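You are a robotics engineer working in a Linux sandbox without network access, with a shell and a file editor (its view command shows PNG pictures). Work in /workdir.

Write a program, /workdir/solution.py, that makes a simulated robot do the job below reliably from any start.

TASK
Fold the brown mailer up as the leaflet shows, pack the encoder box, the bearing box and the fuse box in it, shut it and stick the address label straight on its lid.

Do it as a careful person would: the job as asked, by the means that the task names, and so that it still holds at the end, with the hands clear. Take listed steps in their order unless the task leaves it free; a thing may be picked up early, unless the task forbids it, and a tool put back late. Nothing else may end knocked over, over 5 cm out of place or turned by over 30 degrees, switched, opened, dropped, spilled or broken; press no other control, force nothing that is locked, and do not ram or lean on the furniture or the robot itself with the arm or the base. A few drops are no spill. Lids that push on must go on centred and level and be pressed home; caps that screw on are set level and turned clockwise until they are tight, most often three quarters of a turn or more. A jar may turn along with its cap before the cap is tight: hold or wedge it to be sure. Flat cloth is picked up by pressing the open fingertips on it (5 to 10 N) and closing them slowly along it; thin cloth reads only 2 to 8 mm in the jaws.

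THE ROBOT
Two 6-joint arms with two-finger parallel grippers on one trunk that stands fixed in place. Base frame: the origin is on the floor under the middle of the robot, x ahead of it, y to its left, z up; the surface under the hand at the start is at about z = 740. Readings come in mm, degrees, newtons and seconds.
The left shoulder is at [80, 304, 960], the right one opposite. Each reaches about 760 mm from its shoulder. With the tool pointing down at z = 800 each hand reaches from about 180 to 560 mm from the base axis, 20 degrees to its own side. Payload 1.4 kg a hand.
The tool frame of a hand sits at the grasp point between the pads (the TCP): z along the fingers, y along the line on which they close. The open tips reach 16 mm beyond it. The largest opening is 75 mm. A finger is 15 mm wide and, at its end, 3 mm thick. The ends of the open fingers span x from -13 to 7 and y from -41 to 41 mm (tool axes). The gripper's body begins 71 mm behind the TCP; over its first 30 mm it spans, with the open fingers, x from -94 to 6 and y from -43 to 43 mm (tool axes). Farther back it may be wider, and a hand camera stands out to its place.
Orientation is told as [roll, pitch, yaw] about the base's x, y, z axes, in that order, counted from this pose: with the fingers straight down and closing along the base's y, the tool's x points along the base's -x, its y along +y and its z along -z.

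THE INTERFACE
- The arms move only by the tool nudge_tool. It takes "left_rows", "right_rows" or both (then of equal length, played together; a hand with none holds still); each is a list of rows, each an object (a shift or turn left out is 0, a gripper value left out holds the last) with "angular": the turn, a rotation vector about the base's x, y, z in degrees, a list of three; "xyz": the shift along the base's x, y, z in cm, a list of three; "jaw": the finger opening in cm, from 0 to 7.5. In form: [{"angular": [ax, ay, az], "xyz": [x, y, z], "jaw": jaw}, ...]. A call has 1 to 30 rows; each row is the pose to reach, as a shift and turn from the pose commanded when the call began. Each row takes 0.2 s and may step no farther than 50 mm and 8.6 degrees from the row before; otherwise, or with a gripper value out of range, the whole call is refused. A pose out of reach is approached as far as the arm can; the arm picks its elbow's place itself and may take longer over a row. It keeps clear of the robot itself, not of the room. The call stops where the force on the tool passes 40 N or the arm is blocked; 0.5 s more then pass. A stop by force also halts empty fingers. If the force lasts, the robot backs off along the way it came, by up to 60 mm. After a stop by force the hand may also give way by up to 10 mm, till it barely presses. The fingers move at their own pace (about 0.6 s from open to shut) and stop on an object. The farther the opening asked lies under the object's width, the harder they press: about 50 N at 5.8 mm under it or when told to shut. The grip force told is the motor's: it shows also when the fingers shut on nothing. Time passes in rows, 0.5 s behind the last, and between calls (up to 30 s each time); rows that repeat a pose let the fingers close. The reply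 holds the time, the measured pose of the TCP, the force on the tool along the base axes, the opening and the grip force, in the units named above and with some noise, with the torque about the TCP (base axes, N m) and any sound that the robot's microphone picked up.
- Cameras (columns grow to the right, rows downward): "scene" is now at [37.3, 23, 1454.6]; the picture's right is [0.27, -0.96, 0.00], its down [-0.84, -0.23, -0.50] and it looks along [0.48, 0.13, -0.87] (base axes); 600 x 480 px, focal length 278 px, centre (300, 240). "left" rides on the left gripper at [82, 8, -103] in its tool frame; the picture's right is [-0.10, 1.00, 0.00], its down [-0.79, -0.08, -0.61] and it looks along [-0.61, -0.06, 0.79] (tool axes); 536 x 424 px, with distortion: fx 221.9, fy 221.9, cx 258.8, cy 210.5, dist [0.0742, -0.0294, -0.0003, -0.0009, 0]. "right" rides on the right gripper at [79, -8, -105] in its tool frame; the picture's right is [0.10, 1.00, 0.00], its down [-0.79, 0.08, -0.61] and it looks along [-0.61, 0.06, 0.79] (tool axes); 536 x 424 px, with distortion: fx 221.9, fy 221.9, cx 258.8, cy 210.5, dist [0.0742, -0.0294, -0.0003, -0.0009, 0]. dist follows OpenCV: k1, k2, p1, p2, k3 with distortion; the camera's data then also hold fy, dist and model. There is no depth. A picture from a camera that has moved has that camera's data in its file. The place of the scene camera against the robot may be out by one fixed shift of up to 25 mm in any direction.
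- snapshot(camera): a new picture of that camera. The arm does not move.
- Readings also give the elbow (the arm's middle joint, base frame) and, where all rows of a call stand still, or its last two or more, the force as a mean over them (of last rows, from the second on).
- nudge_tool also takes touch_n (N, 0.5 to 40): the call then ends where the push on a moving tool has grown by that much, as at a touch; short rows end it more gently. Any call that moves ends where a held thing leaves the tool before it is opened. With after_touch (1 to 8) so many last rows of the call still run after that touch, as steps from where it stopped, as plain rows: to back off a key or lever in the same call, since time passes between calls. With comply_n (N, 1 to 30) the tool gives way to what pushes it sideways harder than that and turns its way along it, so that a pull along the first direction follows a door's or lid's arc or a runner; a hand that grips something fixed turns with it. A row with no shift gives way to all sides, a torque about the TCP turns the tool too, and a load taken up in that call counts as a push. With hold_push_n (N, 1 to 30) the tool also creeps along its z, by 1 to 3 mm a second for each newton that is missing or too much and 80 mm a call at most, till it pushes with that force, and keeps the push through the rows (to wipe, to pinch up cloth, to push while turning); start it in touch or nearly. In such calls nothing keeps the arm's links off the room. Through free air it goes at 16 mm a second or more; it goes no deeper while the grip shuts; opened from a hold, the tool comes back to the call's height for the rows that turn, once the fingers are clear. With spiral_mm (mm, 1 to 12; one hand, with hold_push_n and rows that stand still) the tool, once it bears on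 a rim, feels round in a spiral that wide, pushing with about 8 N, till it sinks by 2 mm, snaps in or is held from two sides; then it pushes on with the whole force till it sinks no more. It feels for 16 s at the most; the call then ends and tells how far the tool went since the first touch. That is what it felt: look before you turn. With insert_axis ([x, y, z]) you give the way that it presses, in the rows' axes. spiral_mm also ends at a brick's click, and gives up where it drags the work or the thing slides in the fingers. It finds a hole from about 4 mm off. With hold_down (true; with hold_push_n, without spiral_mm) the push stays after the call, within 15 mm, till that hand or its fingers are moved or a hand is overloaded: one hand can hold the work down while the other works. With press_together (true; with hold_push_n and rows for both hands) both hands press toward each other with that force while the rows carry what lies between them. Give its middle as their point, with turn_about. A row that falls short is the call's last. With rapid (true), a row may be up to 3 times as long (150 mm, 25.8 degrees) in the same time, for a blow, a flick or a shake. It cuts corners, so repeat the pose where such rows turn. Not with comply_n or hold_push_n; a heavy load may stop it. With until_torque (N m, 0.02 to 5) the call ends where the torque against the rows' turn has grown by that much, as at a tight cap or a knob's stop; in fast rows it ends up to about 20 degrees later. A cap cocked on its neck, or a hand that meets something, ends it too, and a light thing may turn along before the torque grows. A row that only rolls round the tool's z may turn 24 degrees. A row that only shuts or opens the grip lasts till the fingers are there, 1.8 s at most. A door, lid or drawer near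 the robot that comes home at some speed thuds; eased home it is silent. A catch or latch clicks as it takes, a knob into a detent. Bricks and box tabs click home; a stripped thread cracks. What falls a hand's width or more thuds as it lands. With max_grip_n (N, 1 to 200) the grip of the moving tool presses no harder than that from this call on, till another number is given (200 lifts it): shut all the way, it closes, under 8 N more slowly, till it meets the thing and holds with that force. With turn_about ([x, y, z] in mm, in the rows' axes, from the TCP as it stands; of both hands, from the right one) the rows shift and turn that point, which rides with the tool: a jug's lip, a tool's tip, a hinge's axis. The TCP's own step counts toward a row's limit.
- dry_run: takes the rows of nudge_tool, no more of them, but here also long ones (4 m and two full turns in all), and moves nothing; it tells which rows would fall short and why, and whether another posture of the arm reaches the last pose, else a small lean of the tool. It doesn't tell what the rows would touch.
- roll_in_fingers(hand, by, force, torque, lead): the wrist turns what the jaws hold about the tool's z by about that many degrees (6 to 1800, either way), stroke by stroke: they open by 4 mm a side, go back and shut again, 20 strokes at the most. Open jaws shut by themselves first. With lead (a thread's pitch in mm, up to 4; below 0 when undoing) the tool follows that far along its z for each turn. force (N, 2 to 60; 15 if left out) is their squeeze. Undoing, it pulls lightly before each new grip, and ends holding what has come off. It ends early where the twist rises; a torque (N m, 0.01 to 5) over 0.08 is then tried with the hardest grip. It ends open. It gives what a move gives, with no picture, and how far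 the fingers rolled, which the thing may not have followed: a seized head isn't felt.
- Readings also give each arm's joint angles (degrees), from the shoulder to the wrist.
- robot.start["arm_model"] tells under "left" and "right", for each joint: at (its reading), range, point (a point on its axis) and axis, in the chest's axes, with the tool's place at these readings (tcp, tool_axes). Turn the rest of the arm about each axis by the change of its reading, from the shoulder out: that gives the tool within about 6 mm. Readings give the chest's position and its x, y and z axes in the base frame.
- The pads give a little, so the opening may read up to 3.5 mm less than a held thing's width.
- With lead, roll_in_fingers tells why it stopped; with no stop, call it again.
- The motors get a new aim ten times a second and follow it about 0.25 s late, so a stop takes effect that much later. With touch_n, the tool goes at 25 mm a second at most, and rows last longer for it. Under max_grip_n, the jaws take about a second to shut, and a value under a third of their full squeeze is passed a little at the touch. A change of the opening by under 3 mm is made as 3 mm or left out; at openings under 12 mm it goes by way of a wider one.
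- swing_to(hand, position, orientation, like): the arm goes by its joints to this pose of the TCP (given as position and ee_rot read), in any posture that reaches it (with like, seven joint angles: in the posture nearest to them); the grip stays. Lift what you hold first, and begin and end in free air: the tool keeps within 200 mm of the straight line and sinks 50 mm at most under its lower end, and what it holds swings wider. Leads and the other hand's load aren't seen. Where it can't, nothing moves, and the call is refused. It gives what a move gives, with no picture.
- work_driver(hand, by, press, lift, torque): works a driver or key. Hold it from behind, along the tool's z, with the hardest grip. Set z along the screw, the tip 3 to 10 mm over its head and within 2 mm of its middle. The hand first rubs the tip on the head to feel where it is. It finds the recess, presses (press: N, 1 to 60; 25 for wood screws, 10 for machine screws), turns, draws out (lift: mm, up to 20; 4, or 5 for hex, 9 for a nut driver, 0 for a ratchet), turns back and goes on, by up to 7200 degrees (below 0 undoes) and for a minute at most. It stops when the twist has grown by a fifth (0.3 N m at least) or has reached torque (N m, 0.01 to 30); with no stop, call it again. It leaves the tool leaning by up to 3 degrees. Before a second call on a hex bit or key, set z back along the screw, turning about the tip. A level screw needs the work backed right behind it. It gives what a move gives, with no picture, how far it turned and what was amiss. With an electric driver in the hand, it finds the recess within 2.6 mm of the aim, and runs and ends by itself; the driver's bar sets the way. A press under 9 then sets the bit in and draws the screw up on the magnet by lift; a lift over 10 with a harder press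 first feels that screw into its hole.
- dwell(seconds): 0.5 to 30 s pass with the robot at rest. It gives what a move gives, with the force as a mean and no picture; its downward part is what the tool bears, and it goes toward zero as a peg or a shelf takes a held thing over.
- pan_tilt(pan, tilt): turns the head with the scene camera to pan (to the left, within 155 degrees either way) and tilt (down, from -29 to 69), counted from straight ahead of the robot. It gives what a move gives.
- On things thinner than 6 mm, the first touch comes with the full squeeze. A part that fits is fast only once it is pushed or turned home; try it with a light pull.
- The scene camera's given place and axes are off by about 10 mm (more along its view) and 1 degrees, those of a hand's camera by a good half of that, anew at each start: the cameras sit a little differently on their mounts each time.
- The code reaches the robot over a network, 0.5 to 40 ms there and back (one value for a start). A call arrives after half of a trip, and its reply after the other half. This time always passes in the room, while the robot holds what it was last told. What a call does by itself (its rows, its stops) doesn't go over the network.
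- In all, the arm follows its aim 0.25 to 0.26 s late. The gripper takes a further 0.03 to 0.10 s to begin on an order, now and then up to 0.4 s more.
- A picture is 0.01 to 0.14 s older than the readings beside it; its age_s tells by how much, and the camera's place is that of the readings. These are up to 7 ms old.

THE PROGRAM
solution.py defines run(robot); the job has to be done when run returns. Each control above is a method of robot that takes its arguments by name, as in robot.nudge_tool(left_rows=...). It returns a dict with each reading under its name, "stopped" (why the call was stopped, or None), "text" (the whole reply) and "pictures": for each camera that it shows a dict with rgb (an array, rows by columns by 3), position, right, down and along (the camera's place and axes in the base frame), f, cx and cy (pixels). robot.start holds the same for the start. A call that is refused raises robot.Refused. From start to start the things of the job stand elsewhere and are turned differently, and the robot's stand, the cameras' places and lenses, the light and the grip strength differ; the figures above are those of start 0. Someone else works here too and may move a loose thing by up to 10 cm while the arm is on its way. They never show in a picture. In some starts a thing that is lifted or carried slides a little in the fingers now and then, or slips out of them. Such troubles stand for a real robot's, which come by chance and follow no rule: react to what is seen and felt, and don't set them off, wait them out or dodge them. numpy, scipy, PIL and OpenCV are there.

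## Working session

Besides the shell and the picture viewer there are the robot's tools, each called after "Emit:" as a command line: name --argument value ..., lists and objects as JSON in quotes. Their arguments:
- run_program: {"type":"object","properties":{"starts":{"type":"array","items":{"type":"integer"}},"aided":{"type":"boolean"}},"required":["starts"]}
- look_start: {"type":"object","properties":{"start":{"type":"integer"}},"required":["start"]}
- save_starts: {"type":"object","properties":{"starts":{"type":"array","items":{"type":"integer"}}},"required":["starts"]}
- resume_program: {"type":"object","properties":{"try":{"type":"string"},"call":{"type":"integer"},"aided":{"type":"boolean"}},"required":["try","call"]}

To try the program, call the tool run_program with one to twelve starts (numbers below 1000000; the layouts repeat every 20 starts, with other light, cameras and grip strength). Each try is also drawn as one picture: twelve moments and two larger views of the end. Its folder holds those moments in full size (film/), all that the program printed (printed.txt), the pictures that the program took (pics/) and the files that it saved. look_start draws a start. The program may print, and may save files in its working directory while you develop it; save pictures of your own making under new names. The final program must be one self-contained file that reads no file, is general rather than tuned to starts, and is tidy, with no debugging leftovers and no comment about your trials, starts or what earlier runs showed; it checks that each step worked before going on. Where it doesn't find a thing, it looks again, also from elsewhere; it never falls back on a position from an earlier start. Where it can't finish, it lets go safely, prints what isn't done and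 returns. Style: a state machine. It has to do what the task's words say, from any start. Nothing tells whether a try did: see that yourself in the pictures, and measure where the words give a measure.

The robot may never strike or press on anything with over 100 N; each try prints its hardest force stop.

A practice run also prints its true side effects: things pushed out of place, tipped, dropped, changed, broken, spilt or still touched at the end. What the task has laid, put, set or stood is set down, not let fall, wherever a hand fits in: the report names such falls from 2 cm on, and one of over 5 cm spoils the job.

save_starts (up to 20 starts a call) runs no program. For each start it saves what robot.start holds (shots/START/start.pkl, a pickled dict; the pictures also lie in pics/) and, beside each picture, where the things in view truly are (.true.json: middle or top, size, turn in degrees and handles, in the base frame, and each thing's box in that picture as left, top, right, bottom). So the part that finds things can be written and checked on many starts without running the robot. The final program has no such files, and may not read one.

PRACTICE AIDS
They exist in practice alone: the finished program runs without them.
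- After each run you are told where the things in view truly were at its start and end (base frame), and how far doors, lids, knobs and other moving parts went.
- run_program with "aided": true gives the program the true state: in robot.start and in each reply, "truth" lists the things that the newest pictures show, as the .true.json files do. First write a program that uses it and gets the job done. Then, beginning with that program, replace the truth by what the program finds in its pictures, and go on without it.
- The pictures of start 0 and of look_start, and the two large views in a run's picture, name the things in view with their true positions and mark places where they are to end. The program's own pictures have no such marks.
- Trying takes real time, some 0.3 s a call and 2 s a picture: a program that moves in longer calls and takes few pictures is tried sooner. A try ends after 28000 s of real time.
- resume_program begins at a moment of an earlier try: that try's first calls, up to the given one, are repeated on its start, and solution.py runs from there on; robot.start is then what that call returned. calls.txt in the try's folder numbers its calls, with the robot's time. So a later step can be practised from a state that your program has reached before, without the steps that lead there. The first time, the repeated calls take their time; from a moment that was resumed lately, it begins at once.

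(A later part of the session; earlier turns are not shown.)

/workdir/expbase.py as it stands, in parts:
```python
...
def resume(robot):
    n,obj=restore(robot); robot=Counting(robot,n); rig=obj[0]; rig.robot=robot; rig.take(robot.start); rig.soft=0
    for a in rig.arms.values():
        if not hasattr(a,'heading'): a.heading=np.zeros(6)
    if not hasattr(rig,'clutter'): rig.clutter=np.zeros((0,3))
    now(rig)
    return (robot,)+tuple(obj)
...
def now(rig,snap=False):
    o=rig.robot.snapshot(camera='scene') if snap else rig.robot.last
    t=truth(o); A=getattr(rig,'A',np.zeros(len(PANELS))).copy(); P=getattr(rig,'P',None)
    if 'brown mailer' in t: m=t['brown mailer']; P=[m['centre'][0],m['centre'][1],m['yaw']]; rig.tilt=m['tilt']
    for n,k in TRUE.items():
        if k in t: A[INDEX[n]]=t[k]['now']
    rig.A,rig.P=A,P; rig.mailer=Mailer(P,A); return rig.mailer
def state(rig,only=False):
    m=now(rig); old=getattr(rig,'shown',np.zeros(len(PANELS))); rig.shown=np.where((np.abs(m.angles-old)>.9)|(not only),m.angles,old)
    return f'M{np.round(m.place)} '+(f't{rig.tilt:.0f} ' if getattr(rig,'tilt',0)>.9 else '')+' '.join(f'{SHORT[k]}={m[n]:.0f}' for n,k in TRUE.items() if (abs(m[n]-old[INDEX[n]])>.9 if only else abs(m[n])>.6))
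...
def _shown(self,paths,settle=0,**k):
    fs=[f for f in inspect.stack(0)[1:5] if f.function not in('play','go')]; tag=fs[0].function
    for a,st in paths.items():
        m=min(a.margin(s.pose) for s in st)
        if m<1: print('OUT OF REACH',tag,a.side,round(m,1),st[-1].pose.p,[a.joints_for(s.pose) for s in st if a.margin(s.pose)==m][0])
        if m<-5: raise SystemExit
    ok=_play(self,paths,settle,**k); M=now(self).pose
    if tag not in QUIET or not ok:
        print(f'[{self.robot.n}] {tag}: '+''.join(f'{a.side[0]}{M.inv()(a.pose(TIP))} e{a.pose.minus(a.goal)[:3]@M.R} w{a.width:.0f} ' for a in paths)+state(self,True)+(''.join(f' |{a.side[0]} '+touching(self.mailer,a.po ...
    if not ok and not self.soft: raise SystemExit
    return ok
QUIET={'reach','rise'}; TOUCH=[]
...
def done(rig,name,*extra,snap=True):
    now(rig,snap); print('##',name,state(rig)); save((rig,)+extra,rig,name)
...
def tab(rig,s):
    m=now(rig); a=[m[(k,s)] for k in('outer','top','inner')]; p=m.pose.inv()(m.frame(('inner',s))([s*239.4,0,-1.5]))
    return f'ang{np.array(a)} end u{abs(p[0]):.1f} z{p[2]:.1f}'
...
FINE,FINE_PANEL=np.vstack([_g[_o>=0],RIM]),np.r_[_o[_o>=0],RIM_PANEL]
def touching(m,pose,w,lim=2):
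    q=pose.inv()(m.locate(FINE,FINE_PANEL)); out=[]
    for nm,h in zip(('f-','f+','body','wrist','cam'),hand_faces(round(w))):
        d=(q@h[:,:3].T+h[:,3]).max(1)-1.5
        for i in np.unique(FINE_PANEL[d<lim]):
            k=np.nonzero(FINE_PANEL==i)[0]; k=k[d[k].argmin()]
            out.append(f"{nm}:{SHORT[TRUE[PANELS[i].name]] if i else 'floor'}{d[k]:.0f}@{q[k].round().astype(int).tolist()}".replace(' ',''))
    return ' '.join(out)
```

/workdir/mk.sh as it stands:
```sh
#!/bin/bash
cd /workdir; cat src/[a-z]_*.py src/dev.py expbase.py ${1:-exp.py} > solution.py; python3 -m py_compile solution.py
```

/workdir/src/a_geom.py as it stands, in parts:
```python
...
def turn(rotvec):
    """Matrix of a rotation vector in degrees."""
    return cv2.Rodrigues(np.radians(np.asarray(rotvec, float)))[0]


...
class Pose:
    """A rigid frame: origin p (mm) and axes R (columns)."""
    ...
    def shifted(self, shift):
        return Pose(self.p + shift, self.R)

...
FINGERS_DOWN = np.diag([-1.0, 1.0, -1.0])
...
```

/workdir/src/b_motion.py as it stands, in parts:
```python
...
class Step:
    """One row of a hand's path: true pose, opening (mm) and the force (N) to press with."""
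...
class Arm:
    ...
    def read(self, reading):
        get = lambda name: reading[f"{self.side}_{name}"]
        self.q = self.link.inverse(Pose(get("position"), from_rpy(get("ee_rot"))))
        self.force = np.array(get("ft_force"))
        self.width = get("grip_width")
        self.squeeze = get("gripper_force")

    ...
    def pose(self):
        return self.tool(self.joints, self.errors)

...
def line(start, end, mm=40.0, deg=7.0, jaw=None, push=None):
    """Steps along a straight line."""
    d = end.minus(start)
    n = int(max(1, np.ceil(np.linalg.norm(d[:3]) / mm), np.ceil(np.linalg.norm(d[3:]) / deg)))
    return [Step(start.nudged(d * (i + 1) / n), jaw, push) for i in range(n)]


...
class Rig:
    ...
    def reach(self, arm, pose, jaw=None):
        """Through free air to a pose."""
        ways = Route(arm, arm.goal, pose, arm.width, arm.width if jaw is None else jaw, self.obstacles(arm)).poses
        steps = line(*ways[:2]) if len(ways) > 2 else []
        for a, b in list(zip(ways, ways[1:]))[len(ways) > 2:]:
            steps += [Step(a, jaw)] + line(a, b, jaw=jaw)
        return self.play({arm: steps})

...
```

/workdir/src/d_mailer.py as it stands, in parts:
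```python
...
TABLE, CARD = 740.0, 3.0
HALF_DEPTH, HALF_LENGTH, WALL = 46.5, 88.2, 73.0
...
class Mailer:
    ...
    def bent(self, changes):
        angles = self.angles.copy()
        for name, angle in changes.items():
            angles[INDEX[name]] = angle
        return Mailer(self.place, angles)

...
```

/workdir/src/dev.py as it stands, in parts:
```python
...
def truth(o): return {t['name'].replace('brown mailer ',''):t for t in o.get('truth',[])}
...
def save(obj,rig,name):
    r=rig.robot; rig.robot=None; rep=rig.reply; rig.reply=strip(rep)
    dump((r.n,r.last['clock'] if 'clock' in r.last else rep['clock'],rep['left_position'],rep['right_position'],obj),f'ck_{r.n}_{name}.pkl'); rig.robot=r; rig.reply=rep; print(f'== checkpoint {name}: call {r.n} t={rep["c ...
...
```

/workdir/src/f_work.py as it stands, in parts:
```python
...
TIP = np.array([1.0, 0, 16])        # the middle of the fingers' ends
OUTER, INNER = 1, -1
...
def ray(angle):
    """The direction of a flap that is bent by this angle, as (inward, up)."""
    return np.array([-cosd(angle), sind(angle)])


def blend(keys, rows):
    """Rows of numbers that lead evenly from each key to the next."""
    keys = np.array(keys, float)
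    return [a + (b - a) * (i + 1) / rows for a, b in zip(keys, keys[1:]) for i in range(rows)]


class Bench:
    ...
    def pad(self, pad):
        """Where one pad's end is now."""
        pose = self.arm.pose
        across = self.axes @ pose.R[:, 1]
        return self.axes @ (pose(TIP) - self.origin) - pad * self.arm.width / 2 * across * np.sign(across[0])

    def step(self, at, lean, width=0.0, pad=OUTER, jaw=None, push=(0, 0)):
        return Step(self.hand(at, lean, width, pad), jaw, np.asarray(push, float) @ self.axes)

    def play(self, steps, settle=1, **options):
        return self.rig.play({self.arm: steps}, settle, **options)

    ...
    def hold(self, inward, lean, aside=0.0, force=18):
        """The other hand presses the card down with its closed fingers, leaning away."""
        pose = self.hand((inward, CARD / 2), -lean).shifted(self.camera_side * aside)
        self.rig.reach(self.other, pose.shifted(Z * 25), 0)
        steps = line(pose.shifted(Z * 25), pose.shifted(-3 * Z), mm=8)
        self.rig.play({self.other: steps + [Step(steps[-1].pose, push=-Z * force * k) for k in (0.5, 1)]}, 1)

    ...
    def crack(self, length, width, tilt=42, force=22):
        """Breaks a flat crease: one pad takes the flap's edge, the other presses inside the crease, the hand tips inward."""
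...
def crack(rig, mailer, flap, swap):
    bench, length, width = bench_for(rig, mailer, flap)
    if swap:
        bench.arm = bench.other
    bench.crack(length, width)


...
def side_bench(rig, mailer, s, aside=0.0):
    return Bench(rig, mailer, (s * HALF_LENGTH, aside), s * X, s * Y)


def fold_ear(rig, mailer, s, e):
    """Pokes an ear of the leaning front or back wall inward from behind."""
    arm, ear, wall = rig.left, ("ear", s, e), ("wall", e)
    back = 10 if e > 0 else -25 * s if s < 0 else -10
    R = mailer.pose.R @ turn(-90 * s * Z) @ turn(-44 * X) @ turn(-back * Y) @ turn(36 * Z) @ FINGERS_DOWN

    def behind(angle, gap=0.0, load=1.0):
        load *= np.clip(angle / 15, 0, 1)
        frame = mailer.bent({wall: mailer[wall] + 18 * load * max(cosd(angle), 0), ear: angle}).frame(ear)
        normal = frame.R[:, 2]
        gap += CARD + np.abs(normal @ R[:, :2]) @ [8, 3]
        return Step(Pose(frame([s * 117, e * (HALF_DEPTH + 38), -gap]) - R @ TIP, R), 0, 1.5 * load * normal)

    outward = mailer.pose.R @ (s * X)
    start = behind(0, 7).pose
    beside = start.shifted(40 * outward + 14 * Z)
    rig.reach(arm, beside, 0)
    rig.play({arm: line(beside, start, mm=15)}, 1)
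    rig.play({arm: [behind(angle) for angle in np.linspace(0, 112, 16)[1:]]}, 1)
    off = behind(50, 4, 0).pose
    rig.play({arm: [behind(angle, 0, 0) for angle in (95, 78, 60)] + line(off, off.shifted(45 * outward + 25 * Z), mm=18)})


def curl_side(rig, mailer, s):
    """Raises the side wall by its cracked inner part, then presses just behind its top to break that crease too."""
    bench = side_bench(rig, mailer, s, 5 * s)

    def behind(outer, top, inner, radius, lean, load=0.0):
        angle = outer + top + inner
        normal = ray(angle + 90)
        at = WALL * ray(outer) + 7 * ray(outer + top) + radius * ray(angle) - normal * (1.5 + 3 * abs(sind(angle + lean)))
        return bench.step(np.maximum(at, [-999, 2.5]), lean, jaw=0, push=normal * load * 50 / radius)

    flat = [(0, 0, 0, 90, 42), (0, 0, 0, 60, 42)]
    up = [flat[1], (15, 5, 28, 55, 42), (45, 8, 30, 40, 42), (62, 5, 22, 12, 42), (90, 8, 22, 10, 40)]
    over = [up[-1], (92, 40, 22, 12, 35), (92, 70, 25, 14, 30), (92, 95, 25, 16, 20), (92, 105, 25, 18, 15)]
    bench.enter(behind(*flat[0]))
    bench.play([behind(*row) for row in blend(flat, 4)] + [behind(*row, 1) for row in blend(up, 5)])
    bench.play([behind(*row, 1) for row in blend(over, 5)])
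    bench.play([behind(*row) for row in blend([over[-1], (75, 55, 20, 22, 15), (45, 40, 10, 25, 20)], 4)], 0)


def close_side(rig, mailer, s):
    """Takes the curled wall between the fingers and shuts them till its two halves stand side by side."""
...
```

```bash
cd /workdir && python3 - <<'E'
s=open('src/f_work.py').read()
i=s.index('def fold_ear'); j=s.index('def curl_side')
s=s[:i]+'''def fold_ear(rig, mailer, s, e):
    """Pokes an ear of the leaning front or back wall inward from behind; the wall rises under the push."""
    arm, ear, wall = rig.left, ("ear", s, e), ("wall", e)
    R = mailer.pose.R @ turn(-90 * s * Z) @ turn(-36 * X) @ turn(22 * s * (e > 0) * Y) @ turn(60 * Z) @ FINGERS_DOWN
    risen = max(min(mailer[wall] + 25, 78), mailer[wall])

    def behind(angle, gap=0.0, load=1.0):
        load *= np.clip(angle / 15, 0, 1)
        frame = mailer.bent({wall: mailer[wall] + load * (risen - mailer[wall]), ear: angle}).frame(ear)
        normal = frame.R[:, 2]
        gap += CARD + np.abs(normal @ R[:, :2]) @ [8, 3]
        return Step(Pose(frame([s * 115, e * (HALF_DEPTH + 38), -gap]) - R @ TIP, R), 0, 1.5 * load * normal)

    outward = mailer.pose.R @ (s * X)
    start = behind(0, 10).pose
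    beside = start.shifted(40 * outward + 25 * Z)
    rig.reach(arm, beside, 0)
    rig.play({arm: line(beside, start, mm=15)}, 1)
    for angles in np.split(np.linspace(7, 112, 16), 4): rig.play({arm: [behind(angle) for angle in angles]}, 1)
    off = behind(50, 4, 0.3).pose
    rig.play({arm: [behind(angle, 0, 0.6) for angle in (95, 78, 60)] + line(off, off.shifted(45 * outward + 25 * Z), mm=18)})


'''+s[j:]
open('src/f_work.py','w').write(s)
E
cat > exp.py <<'E'
def main(robot):
    robot,rig,*_=resume(robot); L,R=rig.left,rig.right
    QUIET.update(['let_go','crack','enter']); TOUCH.append(1)
    m=now(rig); side_bench(rig,m,-1).hold(158,25,aside=33)
    for e in(-1,1): fold_ear(rig,now(rig),-1,e)
    done(rig,'ears')
    crack(rig,now(rig),('inner',-1),0); curl_side(rig,now(rig),-1); done(rig,'curled')
    close_side(rig,now(rig),-1); done(rig,'closed')
E
sed -i "s/if TOUCH else/if TOUCH else/; s/touching(self.mailer,a.pose,a.width) for a in self.arms.values())/touching(self.mailer,a.pose,a.width,skip=a not in paths) for a in self.arms.values())/; s/def touching(m,pose,w,lim=2):/def touching(m,pose,w,lim=2,skip=0):/; s/        d=(q@h\[:,:3\].T+h\[:,3\]).max(1)-1.5/        if skip and nm[0]=='f': continue\n&/" expbase.py; ./mk.sh
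```

```text
(no output)
```

Emit:
resume_program --try "100_start4" --call 109 --aided true

```text
start 4: the program ran to its end; ended at 272 s after 38 calls; force stops 0; side effects: parcel is still touched; picture: runs/101_start4/film.png
truly, at the start (base frame, mm): brown mailer middle [381.0, 39.0, 741.0], turned -94.0 degrees; encoder box middle [578.0, 373.0, 748.0], turned 28.0 degrees; brown mailer inside top [385.0, 39.0, 743.0], turned -94.0 degrees; bearing box middle [576.0, 457.0, 748.0], turned 180.0 degrees; fuse box middle [517.0, 258.0, 748.0], turned -120.0 degrees; address label middle [377.0, -287.0, 815.0], turned -67.0 degrees; label feeder middle [420.0, -268.0, 777.0], turned -67.0 degrees; brown mailer right inner wall middle [368.0, -165.0, 741.0], turned to -0.0 degrees (shut 90.0, open 0.0); brown mailer right wall top middle [371.0, -126.0, 741.0], turned to -0.0 degrees (shut 90.0, open 0.0); brown mailer right outer wall middle [373.0, -86.0, 741.0], turned to -0.0 degrees (shut 90.0, open 0.0); brown mailer right front ear middle [293.0, -61.0, 741.0], turned to -0.0 degrees (shut 90.0, open 0.0); brown mailer right back ear middle [456.0, -71.0, 741.0], turned to 0.0 degrees (shut 90.0, open 0.0); brown mailer left inner wall middle [394.0, 242.0, 741.0], turned to -0.0 degrees (shut 90.0, open 0.0); brown mailer right lid wing middle [537.0, -74.0, 741.0], turned to 0.0 degrees (shut 90.0, open 0.0)
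truly, at the end (base frame, mm): brown mailer middle [412.0, 88.0, 741.0], turned -91.0 degrees; encoder box middle [578.0, 373.0, 748.0], turned 28.0 degrees; brown mailer inside top [416.0, 88.0, 743.0], turned -91.0 degrees; bearing box middle [576.0, 457.0, 748.0], turned 180.0 degrees; address label middle [377.0, -287.0, 815.0], turned -67.0 degrees; brown mailer right front ear middle [339.0, -17.0, 766.0], turned to 0.2 degrees (shut 90.0, open 0.0); brown mailer right outer wall middle [411.0, -37.0, 742.0], turned to 0.6 degrees (shut 90.0, open 0.0); brown mailer left inner wall middle [413.0, 190.0, 825.0], turned to 35.9 degrees (shut 90.0, open 0.0); brown mailer front wall middle [340.0, 89.0, 767.0], turned to 43.9 degrees (shut 90.0, open 0.0); brown mailer right wall top middle [410.0, -77.0, 742.0], turned to -0.0 degrees (shut 90.0, open 0.0); brown mailer left wall top middle [414.0, 220.0, 802.0], turned to 58.9 degrees (shut 90.0, open 0.0); brown mailer right back ear middle [482.0, -18.0, 767.0], turned to 0.5 degrees (shut 90.0, open 0.0); brown mailer left outer wall middle [413.0, 199.0, 770.0], turned to 51.5 degrees (shut 90.0, open 0.0); brown mailer right inner wall middle [410.0, -116.0, 743.0], turned to 0.0 degrees (shut 90.0, open 0.0); brown mailer left back ear middle [472.0, 183.0, 779.0], turned to 58.6 degrees (shut 90.0, open 0.0); brown mailer left front ear middle [354.0, 184.0, 778.0], turned to 58.0 degrees (shut 90.0, open 0.0)
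truly, parts that move: brown mailer right inner wall turns from 90 (shut) to 0 (open) degrees: -0 at the start, -0 to -0 on the way, 0 at the end; brown mailer right wall top turns from 90 (shut) to 0 (open) degrees: -0 at the start, -0 to -0 on the way, -0 at the end; brown mailer right outer wall turns from 90 (shut) to 0 (open) degrees: -0 at the start, -0 to 2.2 on the way, 0.6 at the end; brown mailer right front ear turns from 90 (shut) to 0 (open) degrees: -0 at the start, -0 to 0.2 on the way, 0.2 at the end; brown mailer right back ear turns from 90 (shut) to 0 (open) degrees: 0 at the start, 0 to 0.5 on the way, 0.5 at the end; brown mailer left inner wall turns from 90 (shut) to 0 (open) degrees: -0 at the start, -0 to 71.9 on the way, 35.9 at the end; brown mailer right lid wing turns from 90 (shut) to 0 (open) degrees: 0 at the start, 0 to 0.4 on the way, 0.4 at the end; brown mailer tuck flap turns from 90 (shut) to 0 (open) degrees: 19.7 at the start, 19.7 to 19.7 on the way, 19.7 at the end
-4,14] |r 
[117] fold_ear: l[-82.5 -29.3  40.6] e[-0.8 -1.5 -1.4] w0 M[414.  88. -91.] F=50 Lfe=102 |l f-:Lfe-0@[8,-2,17] f+:Lfe0@[8,-2,17] |r 
[118] fold_ear: l[-158.5  -52.3   64.3] e[-0.4  4.   0. ] w0 M[414.  88. -91.] Lfe=51 |l  |r 
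[120] fold_ear: l[-122.3   86.9   19.4] e[-7.   3.9  0.2] w0 M[414.  88. -91.] Lbe=-2 |l f-:Lbe-0@[8,-1,-4] f+:Lbe-0@[8,6,-1] |r 
[121] fold_ear: l[-118.9   50.5   31.3] e[-2.6  0.4 -5.3] w0 M[413.  88. -91.] Lbe=31 |l f-:Lbe-3@[3,-2,9] f+:Lbe-3@[2,2,11] |r 
[122] fold_ear: l[-110.3   39.2   35.9] e[-1.8 -0.2 -3.6] w0 M[412.  89. -90.] Lbe=49 |l f-:Lbe-3@[1,-1,11] f+:Lbe-3@[1,2,13] |r 
[123] fold_ear: l[-96.7  31.   39.9] e[-1.3  1.1 -1.8] w0 M[412.  89. -90.] Lbe=80 |l f-:Lbe-2@[7,0,15] f+:Lbe-1@[7,0,15] |r 
[124] fold_ear: l[-77.5  29.5  42.1] e[ 1.5  1.5 -0.1] w0 M[412.  89. -90.] B=53 Lbe=104 |l f-:Lbe-1@[3,-1,17] f+:Lbe-0@[3,-1,17] |r 
[125] fold_ear: l[-159.6   60.5   62.4] e[-1.5  3.2 -1.2] w0 M[412.  89. -90.] Lbe=52 |l  |r 
## ears M[412.  89. -90.] F=50 B=53 T=20 Lfe=51 Lbe=52
== checkpoint ears: call 126 t=225.4
[137] curl_side: l[-75.1  -5.3  87.8] e[ 8.9 -1.1 -0.9] w0 M[411.  89. -90.] F=44 B=43 Lo=94 Lt=7 Li=29 Lfe=95 Lbe=94 |l f-:Li-1@[-5,-3,16] f+:Li-1@[-5,2,17] |r 
[138] curl_side: l[-74.8  -5.6  56.3] e[-11.3  -1.4  -4. ] w0 M[411.  89. -90.] Lo=71 Lt=100 Li=35 Lfe=75 Lbe=75 |l f-:Li2@[-11,3,16] f+:Li-1@[-6,3,16] |r 
[139] curl_side: l[-145.1   -3.4   82.3] e[-2.5  0.5  0. ] w0 M[411.  89. -90.] Lo=51 Lt=51 Li=21 Lfe=58 Lbe=58 |l  |r 
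## curled M[411.  89. -90.] F=44 B=44 T=20 Lo=51 Lt=51 Li=21 Lfe=58 Lbe=58
== checkpoint curled: call 140 t=258.9
[141] close_side: l[-157.    -4.5   88.5] e[ 2.1 -4.1 -1.1] w54 M[411.  89. -90.]  |l  |r 
[142] close_side: l[-62.1  -0.6  42.1] e[-0.9 -0.5  1.6] w57 M[411.  89. -90.] Lo=88 Li=32 Lfe=88 Lbe=88 |l f-:Li-8@[-35,-38,-25] f+:Lo-0@[-11,27,14] f+:Lt-0@[-37,27,-15] |r 
[143] seat_tab: l[-81.5  -0.8  34.8] e[ 1.2  0.3 12.3] w19 M[412.  88. -90.] Li=65 |l f-:Li-7@[-1,-15,-17] f+:Lo-0@[-46,8,-22] f+:Lt-0@[-42,8,-21] |r 
[144] seat_tab: l[-81.4  -0.5  37.7] e[ 3.2  0.6 28.2] w18 M[412.  88. -90.] Li=72 |l f-:Li-7@[0,-15,-11] f+:Lo-0@[-11,8,15] f+:Lt0@[-41,7,-18] |r 
[145] seat_tab: l[-82.1  -2.8  32.5] e[-0.6 -2.1 -5.2] w30 M[412.  88. -90.] t2 Lo=80 Li=57 Lfe=82 Lbe=82 Ro=2 |l f-:Li-9@[-32,-22,-22] f+:Lo-4@[5,17,-23] f+:Lt-4@[5,17,-23] f+:Li1@[8,12,-28] |r 
## closed M[412.  88. -91.] F=44 B=46 T=20 Lo=52 Lt=51 Li=36 Lfe=58 Lbe=59
== checkpoint closed: call 147 t=271.9
```

```bash
cd /workdir && cat > exp.py <<'E'
def main(robot):
    robot,rig,*_=resume(robot); L,R=rig.left,rig.right; s=-1
    QUIET.update(['main','sh'])
    bench = side_bench(rig, now(rig), s)
    at = lambda inward, up, lean, width: bench.step((inward, up), lean, width, jaw=width)
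    on = lambda r,lean,width,push=0: bench.step(ray(90-lean)*r-ray(180-lean)*1.5, lean, width, jaw=width,push=(0,-push))
    def sh(t,steps,settle=1):
        bench.play(steps,settle); o=robot.last; seen='left wall top' in truth(o)
        if not seen:
            for c in('right','scene'):
                if 'left wall top' in truth(robot.snapshot(camera=c)): seen=c; break
        print(robot.n,t,seen,f'pad{bench.pad(OUTER)} w{L.width:.1f} sq{L.squeeze:.0f}',tab(rig,s),state(rig,1))
    keys = [(-90, 72, 45, 54), (-58, 62, 45, 54), (-41, 45, 45, 54), (-23, 49, 45, 54), (-21, 43, 27, 56), (-8.5, 40, 10, 56)]
    bench.play(line(bench.arm.goal, at(-110, 85, 45, 54).pose) + [at(-110, 85, 45, 54)] * 2 + [at(*keys[0])], 0)
    sh('V',[at(*row) for row in blend(keys, 4)])
    save((rig,),rig,'V')
    sh('a',[on(*r) for r in blend([(41,10,56),(33,10,50),(25,10,38),(21,10,29),(19,10,21)],2)])
    sh('b',[on(*r) for r in blend([(19,10,21),(19,-6,21)],4)])
    sh('c',[on(*r) for r in blend([(19,-6,21),(21,6,21),(21,6,15)],3)])
    sh('d',[on(*r) for r in blend([(21,6,15),(21,-2,15)],3)])
    sh('e',[on(19,0,11,2),on(16,0,11,3),on(13,0,11,4)],2)
    bench.play([Step(bench.arm.pose, 30)] * 2); sh('off',line(L.goal,L.goal.shifted(Z*95),mm=20))
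    done(rig,'closed')
E
./mk.sh
```

```text
(no output)
```

Emit:
resume_program --try "101_start4" --call 140 --aided true

```text
start 4: the program ran to its end; ended at 280 s after 12 calls; force stops 0; side effects: parcel is still touched; picture: runs/102_start4/film.png
truly, at the start (base frame, mm): brown mailer middle [381.0, 39.0, 741.0], turned -94.0 degrees; encoder box middle [578.0, 373.0, 748.0], turned 28.0 degrees; brown mailer inside top [385.0, 39.0, 743.0], turned -94.0 degrees; bearing box middle [576.0, 457.0, 748.0], turned 180.0 degrees; fuse box middle [517.0, 258.0, 748.0], turned -120.0 degrees; address label middle [377.0, -287.0, 815.0], turned -67.0 degrees; label feeder middle [420.0, -268.0, 777.0], turned -67.0 degrees; brown mailer right inner wall middle [368.0, -165.0, 741.0], turned to -0.0 degrees (shut 90.0, open 0.0); brown mailer right wall top middle [371.0, -126.0, 741.0], turned to -0.0 degrees (shut 90.0, open 0.0); brown mailer right outer wall middle [373.0, -86.0, 741.0], turned to -0.0 degrees (shut 90.0, open 0.0); brown mailer right front ear middle [293.0, -61.0, 741.0], turned to -0.0 degrees (shut 90.0, open 0.0); brown mailer right back ear middle [456.0, -71.0, 741.0], turned to 0.0 degrees (shut 90.0, open 0.0); brown mailer left inner wall middle [394.0, 242.0, 741.0], turned to -0.0 degrees (shut 90.0, open 0.0); brown mailer right lid wing middle [537.0, -74.0, 741.0], turned to 0.0 degrees (shut 90.0, open 0.0)
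truly, at the end (base frame, mm): brown mailer middle [412.0, 89.0, 741.0], turned -90.0 degrees; encoder box middle [578.0, 373.0, 748.0], turned 28.0 degrees; brown mailer inside top [416.0, 89.0, 743.0], turned -90.0 degrees; bearing box middle [576.0, 457.0, 748.0], turned 180.0 degrees; fuse box middle [293.0, 559.0, 748.0], turned -154.0 degrees; brown mailer left wall top middle [412.0, 177.0, 815.0], turned to 83.8 degrees (shut 90.0, open 0.0); brown mailer right front ear middle [340.0, -16.0, 766.0], turned to 0.2 degrees (shut 90.0, open 0.0); brown mailer right outer wall middle [411.0, -36.0, 742.0], turned to 0.4 degrees (shut 90.0, open 0.0); brown mailer left inner wall middle [412.0, 172.0, 780.0], turned to 95.6 degrees (shut 90.0, open 0.0); brown mailer left outer wall middle [412.0, 179.0, 778.0], turned to 87.2 degrees (shut 90.0, open 0.0); brown mailer front wall middle [339.0, 89.0, 767.0], turned to 44.0 degrees (shut 90.0, open 0.0); brown mailer right wall top middle [411.0, -76.0, 742.0], turned to -0.0 degrees (shut 90.0, open 0.0); brown mailer left front ear middle [354.0, 175.0, 780.0], turned to 87.2 degrees (shut 90.0, open 0.0); brown mailer left back ear middle [469.0, 174.0, 780.0], turned to 87.2 degrees (shut 90.0, open 0.0); brown mailer right back ear middle [483.0, -17.0, 766.0], turned to 0.4 degrees (shut 90.0, open 0.0); brown mailer right inner wall middle [411.0, -115.0, 742.0], turned to 0.0 degrees (shut 90.0, open 0.0)
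truly, parts that move: brown mailer right inner wall turns from 90 (shut) to 0 (open) degrees: -0 at the start, -0 to -0 on the way, 0 at the end; brown mailer right wall top turns from 90 (shut) to 0 (open) degrees: -0 at the start, -0 to -0 on the way, -0 at the end; brown mailer right outer wall turns from 90 (shut) to 0 (open) degrees: -0 at the start, -0 to 0.8 on the way, 0.4 at the end; brown mailer right front ear turns from 90 (shut) to 0 (open) degrees: -0 at the start, -0 to 0.2 on the way, 0.2 at the end; brown mailer right back ear turns from 90 (shut) to 0 (open) degrees: 0 at the start, 0 to 0.5 on the way, 0.4 at the end; brown mailer left inner wall turns from 90 (shut) to 0 (open) degrees: -0 at the start, -0 to 105.8 on the way, 95.6 at the end; brown mailer right lid wing turns from 90 (shut) to 0 (open) degrees: 0 at the start, 0 to 0.4 on the way, 0.4 at the end; brown mailer left front ear turns from 90 (shut) to 0 (open) degrees: 0.3 at the start, 0.3 to 102.4 on the way, 87.2 at the end
restored /workdir/runs/101_start4/ck_140_curled.pkl 0.7
142 V True pad[-9.  41.5] w56.6 sq0 ang[79.7 90.8 32.3] end u28.7 z43.8 M[411.  89. -90.] Lo=80 Lt=91 Li=32 Lfe=81 Lbe=81
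== checkpoint V: call 142 t=265.7
143 a True pad[-4.4 23.6] w21.4 sq1 ang[ 80.  122.3  42. ] end u63.6 z3.5 M[411.  89. -90.] Lt=122 Li=42
144 b True pad[-1.2 26.2] w22.6 sq11 ang[91.3 81.4 84.2] end u63.5 z2.9 M[411.  88. -90.] Lo=91 Lt=81 Li=84 Lfe=91 Lbe=91
145 c True pad[-3.8 21.9] w15.7 sq4 ang[82.3 87.4 86.1] end u73.7 z3.0 M[412.  88. -90.] Lo=82 Lt=87 Li=86 Lfe=83 Lbe=83
146 d True pad[-2.7 23.1] w16.1 sq5 ang[88.3 75.4 98. ] end u73.5 z2.9 M[412.  88. -90.] Lo=88 Lt=75 Li=98 Lfe=88 Lbe=88
call cut short: stopped in row 3 (left hand): the held thing left the tool; the commanded pose is now the measured one []
call cut short: stopped in row 2 (left hand): the held thing left the tool; the commanded pose is now the measured one []
   SOUND 149 heard: click
149 e True pad[-2.3  5.2] w11.3 sq0 ang[87.2 83.8 95.6] end u80.7 z1.3 M[412.  89. -90.] Lo=87 Lt=84 Li=96 Lfe=87 Lbe=87
151 off True pad[-11.9 101.4] w30.4 sq0 ang[87.2 83.8 95.6] end u80.7 z1.3 M[412.  89. -90.] 
## closed M[412.  89. -90.] F=44 B=44 T=20 Lo=87 Lt=84 Li=96 Lfe=87 Lbe=87
== checkpoint closed: call 152 t=279.6
```

```bash
cd /workdir; ls; cat mk.sh p.sh; wc -l src/*.py expbase.py exp.py
```

```text
__pycache__
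cal1.pkl
cal1.py
cal2.py
cal3.pkl
cal3.py
cal4.py
cal5.py
cam.py
exp.py
expbase.py
fit0.py
kin.py
lay.py
lib0.py
mk.sh
old
p.sh
pics
runs
shots
solution.py
src
start0
t1.py
t2.py
t3.py
t4.py
t5.py
t6.py
v
vt.py
#!/bin/bash
cd /workdir; cat src/[a-z]_*.py src/dev.py expbase.py ${1:-exp.py} > solution.py; python3 -m py_compile solution.py
#!/bin/bash
# p.sh [n lines] : printed text of the newest run without the holder's column
d=$(ls -d runs/*|tail -1); sed -E "s/\| ${H:-r} tip[^|]*//" $d/printed.txt | head -${1:-100}
  197 src/a_geom.py
  275 src/b_motion.py
   89 src/c_camera.py
  180 src/d_mailer.py
   44 src/dev.py
  142 src/e_fit.py
  233 src/f_work.py
   56 src/g_plan.py
  110 expbase.py
   23 exp.py
 1349 total
```

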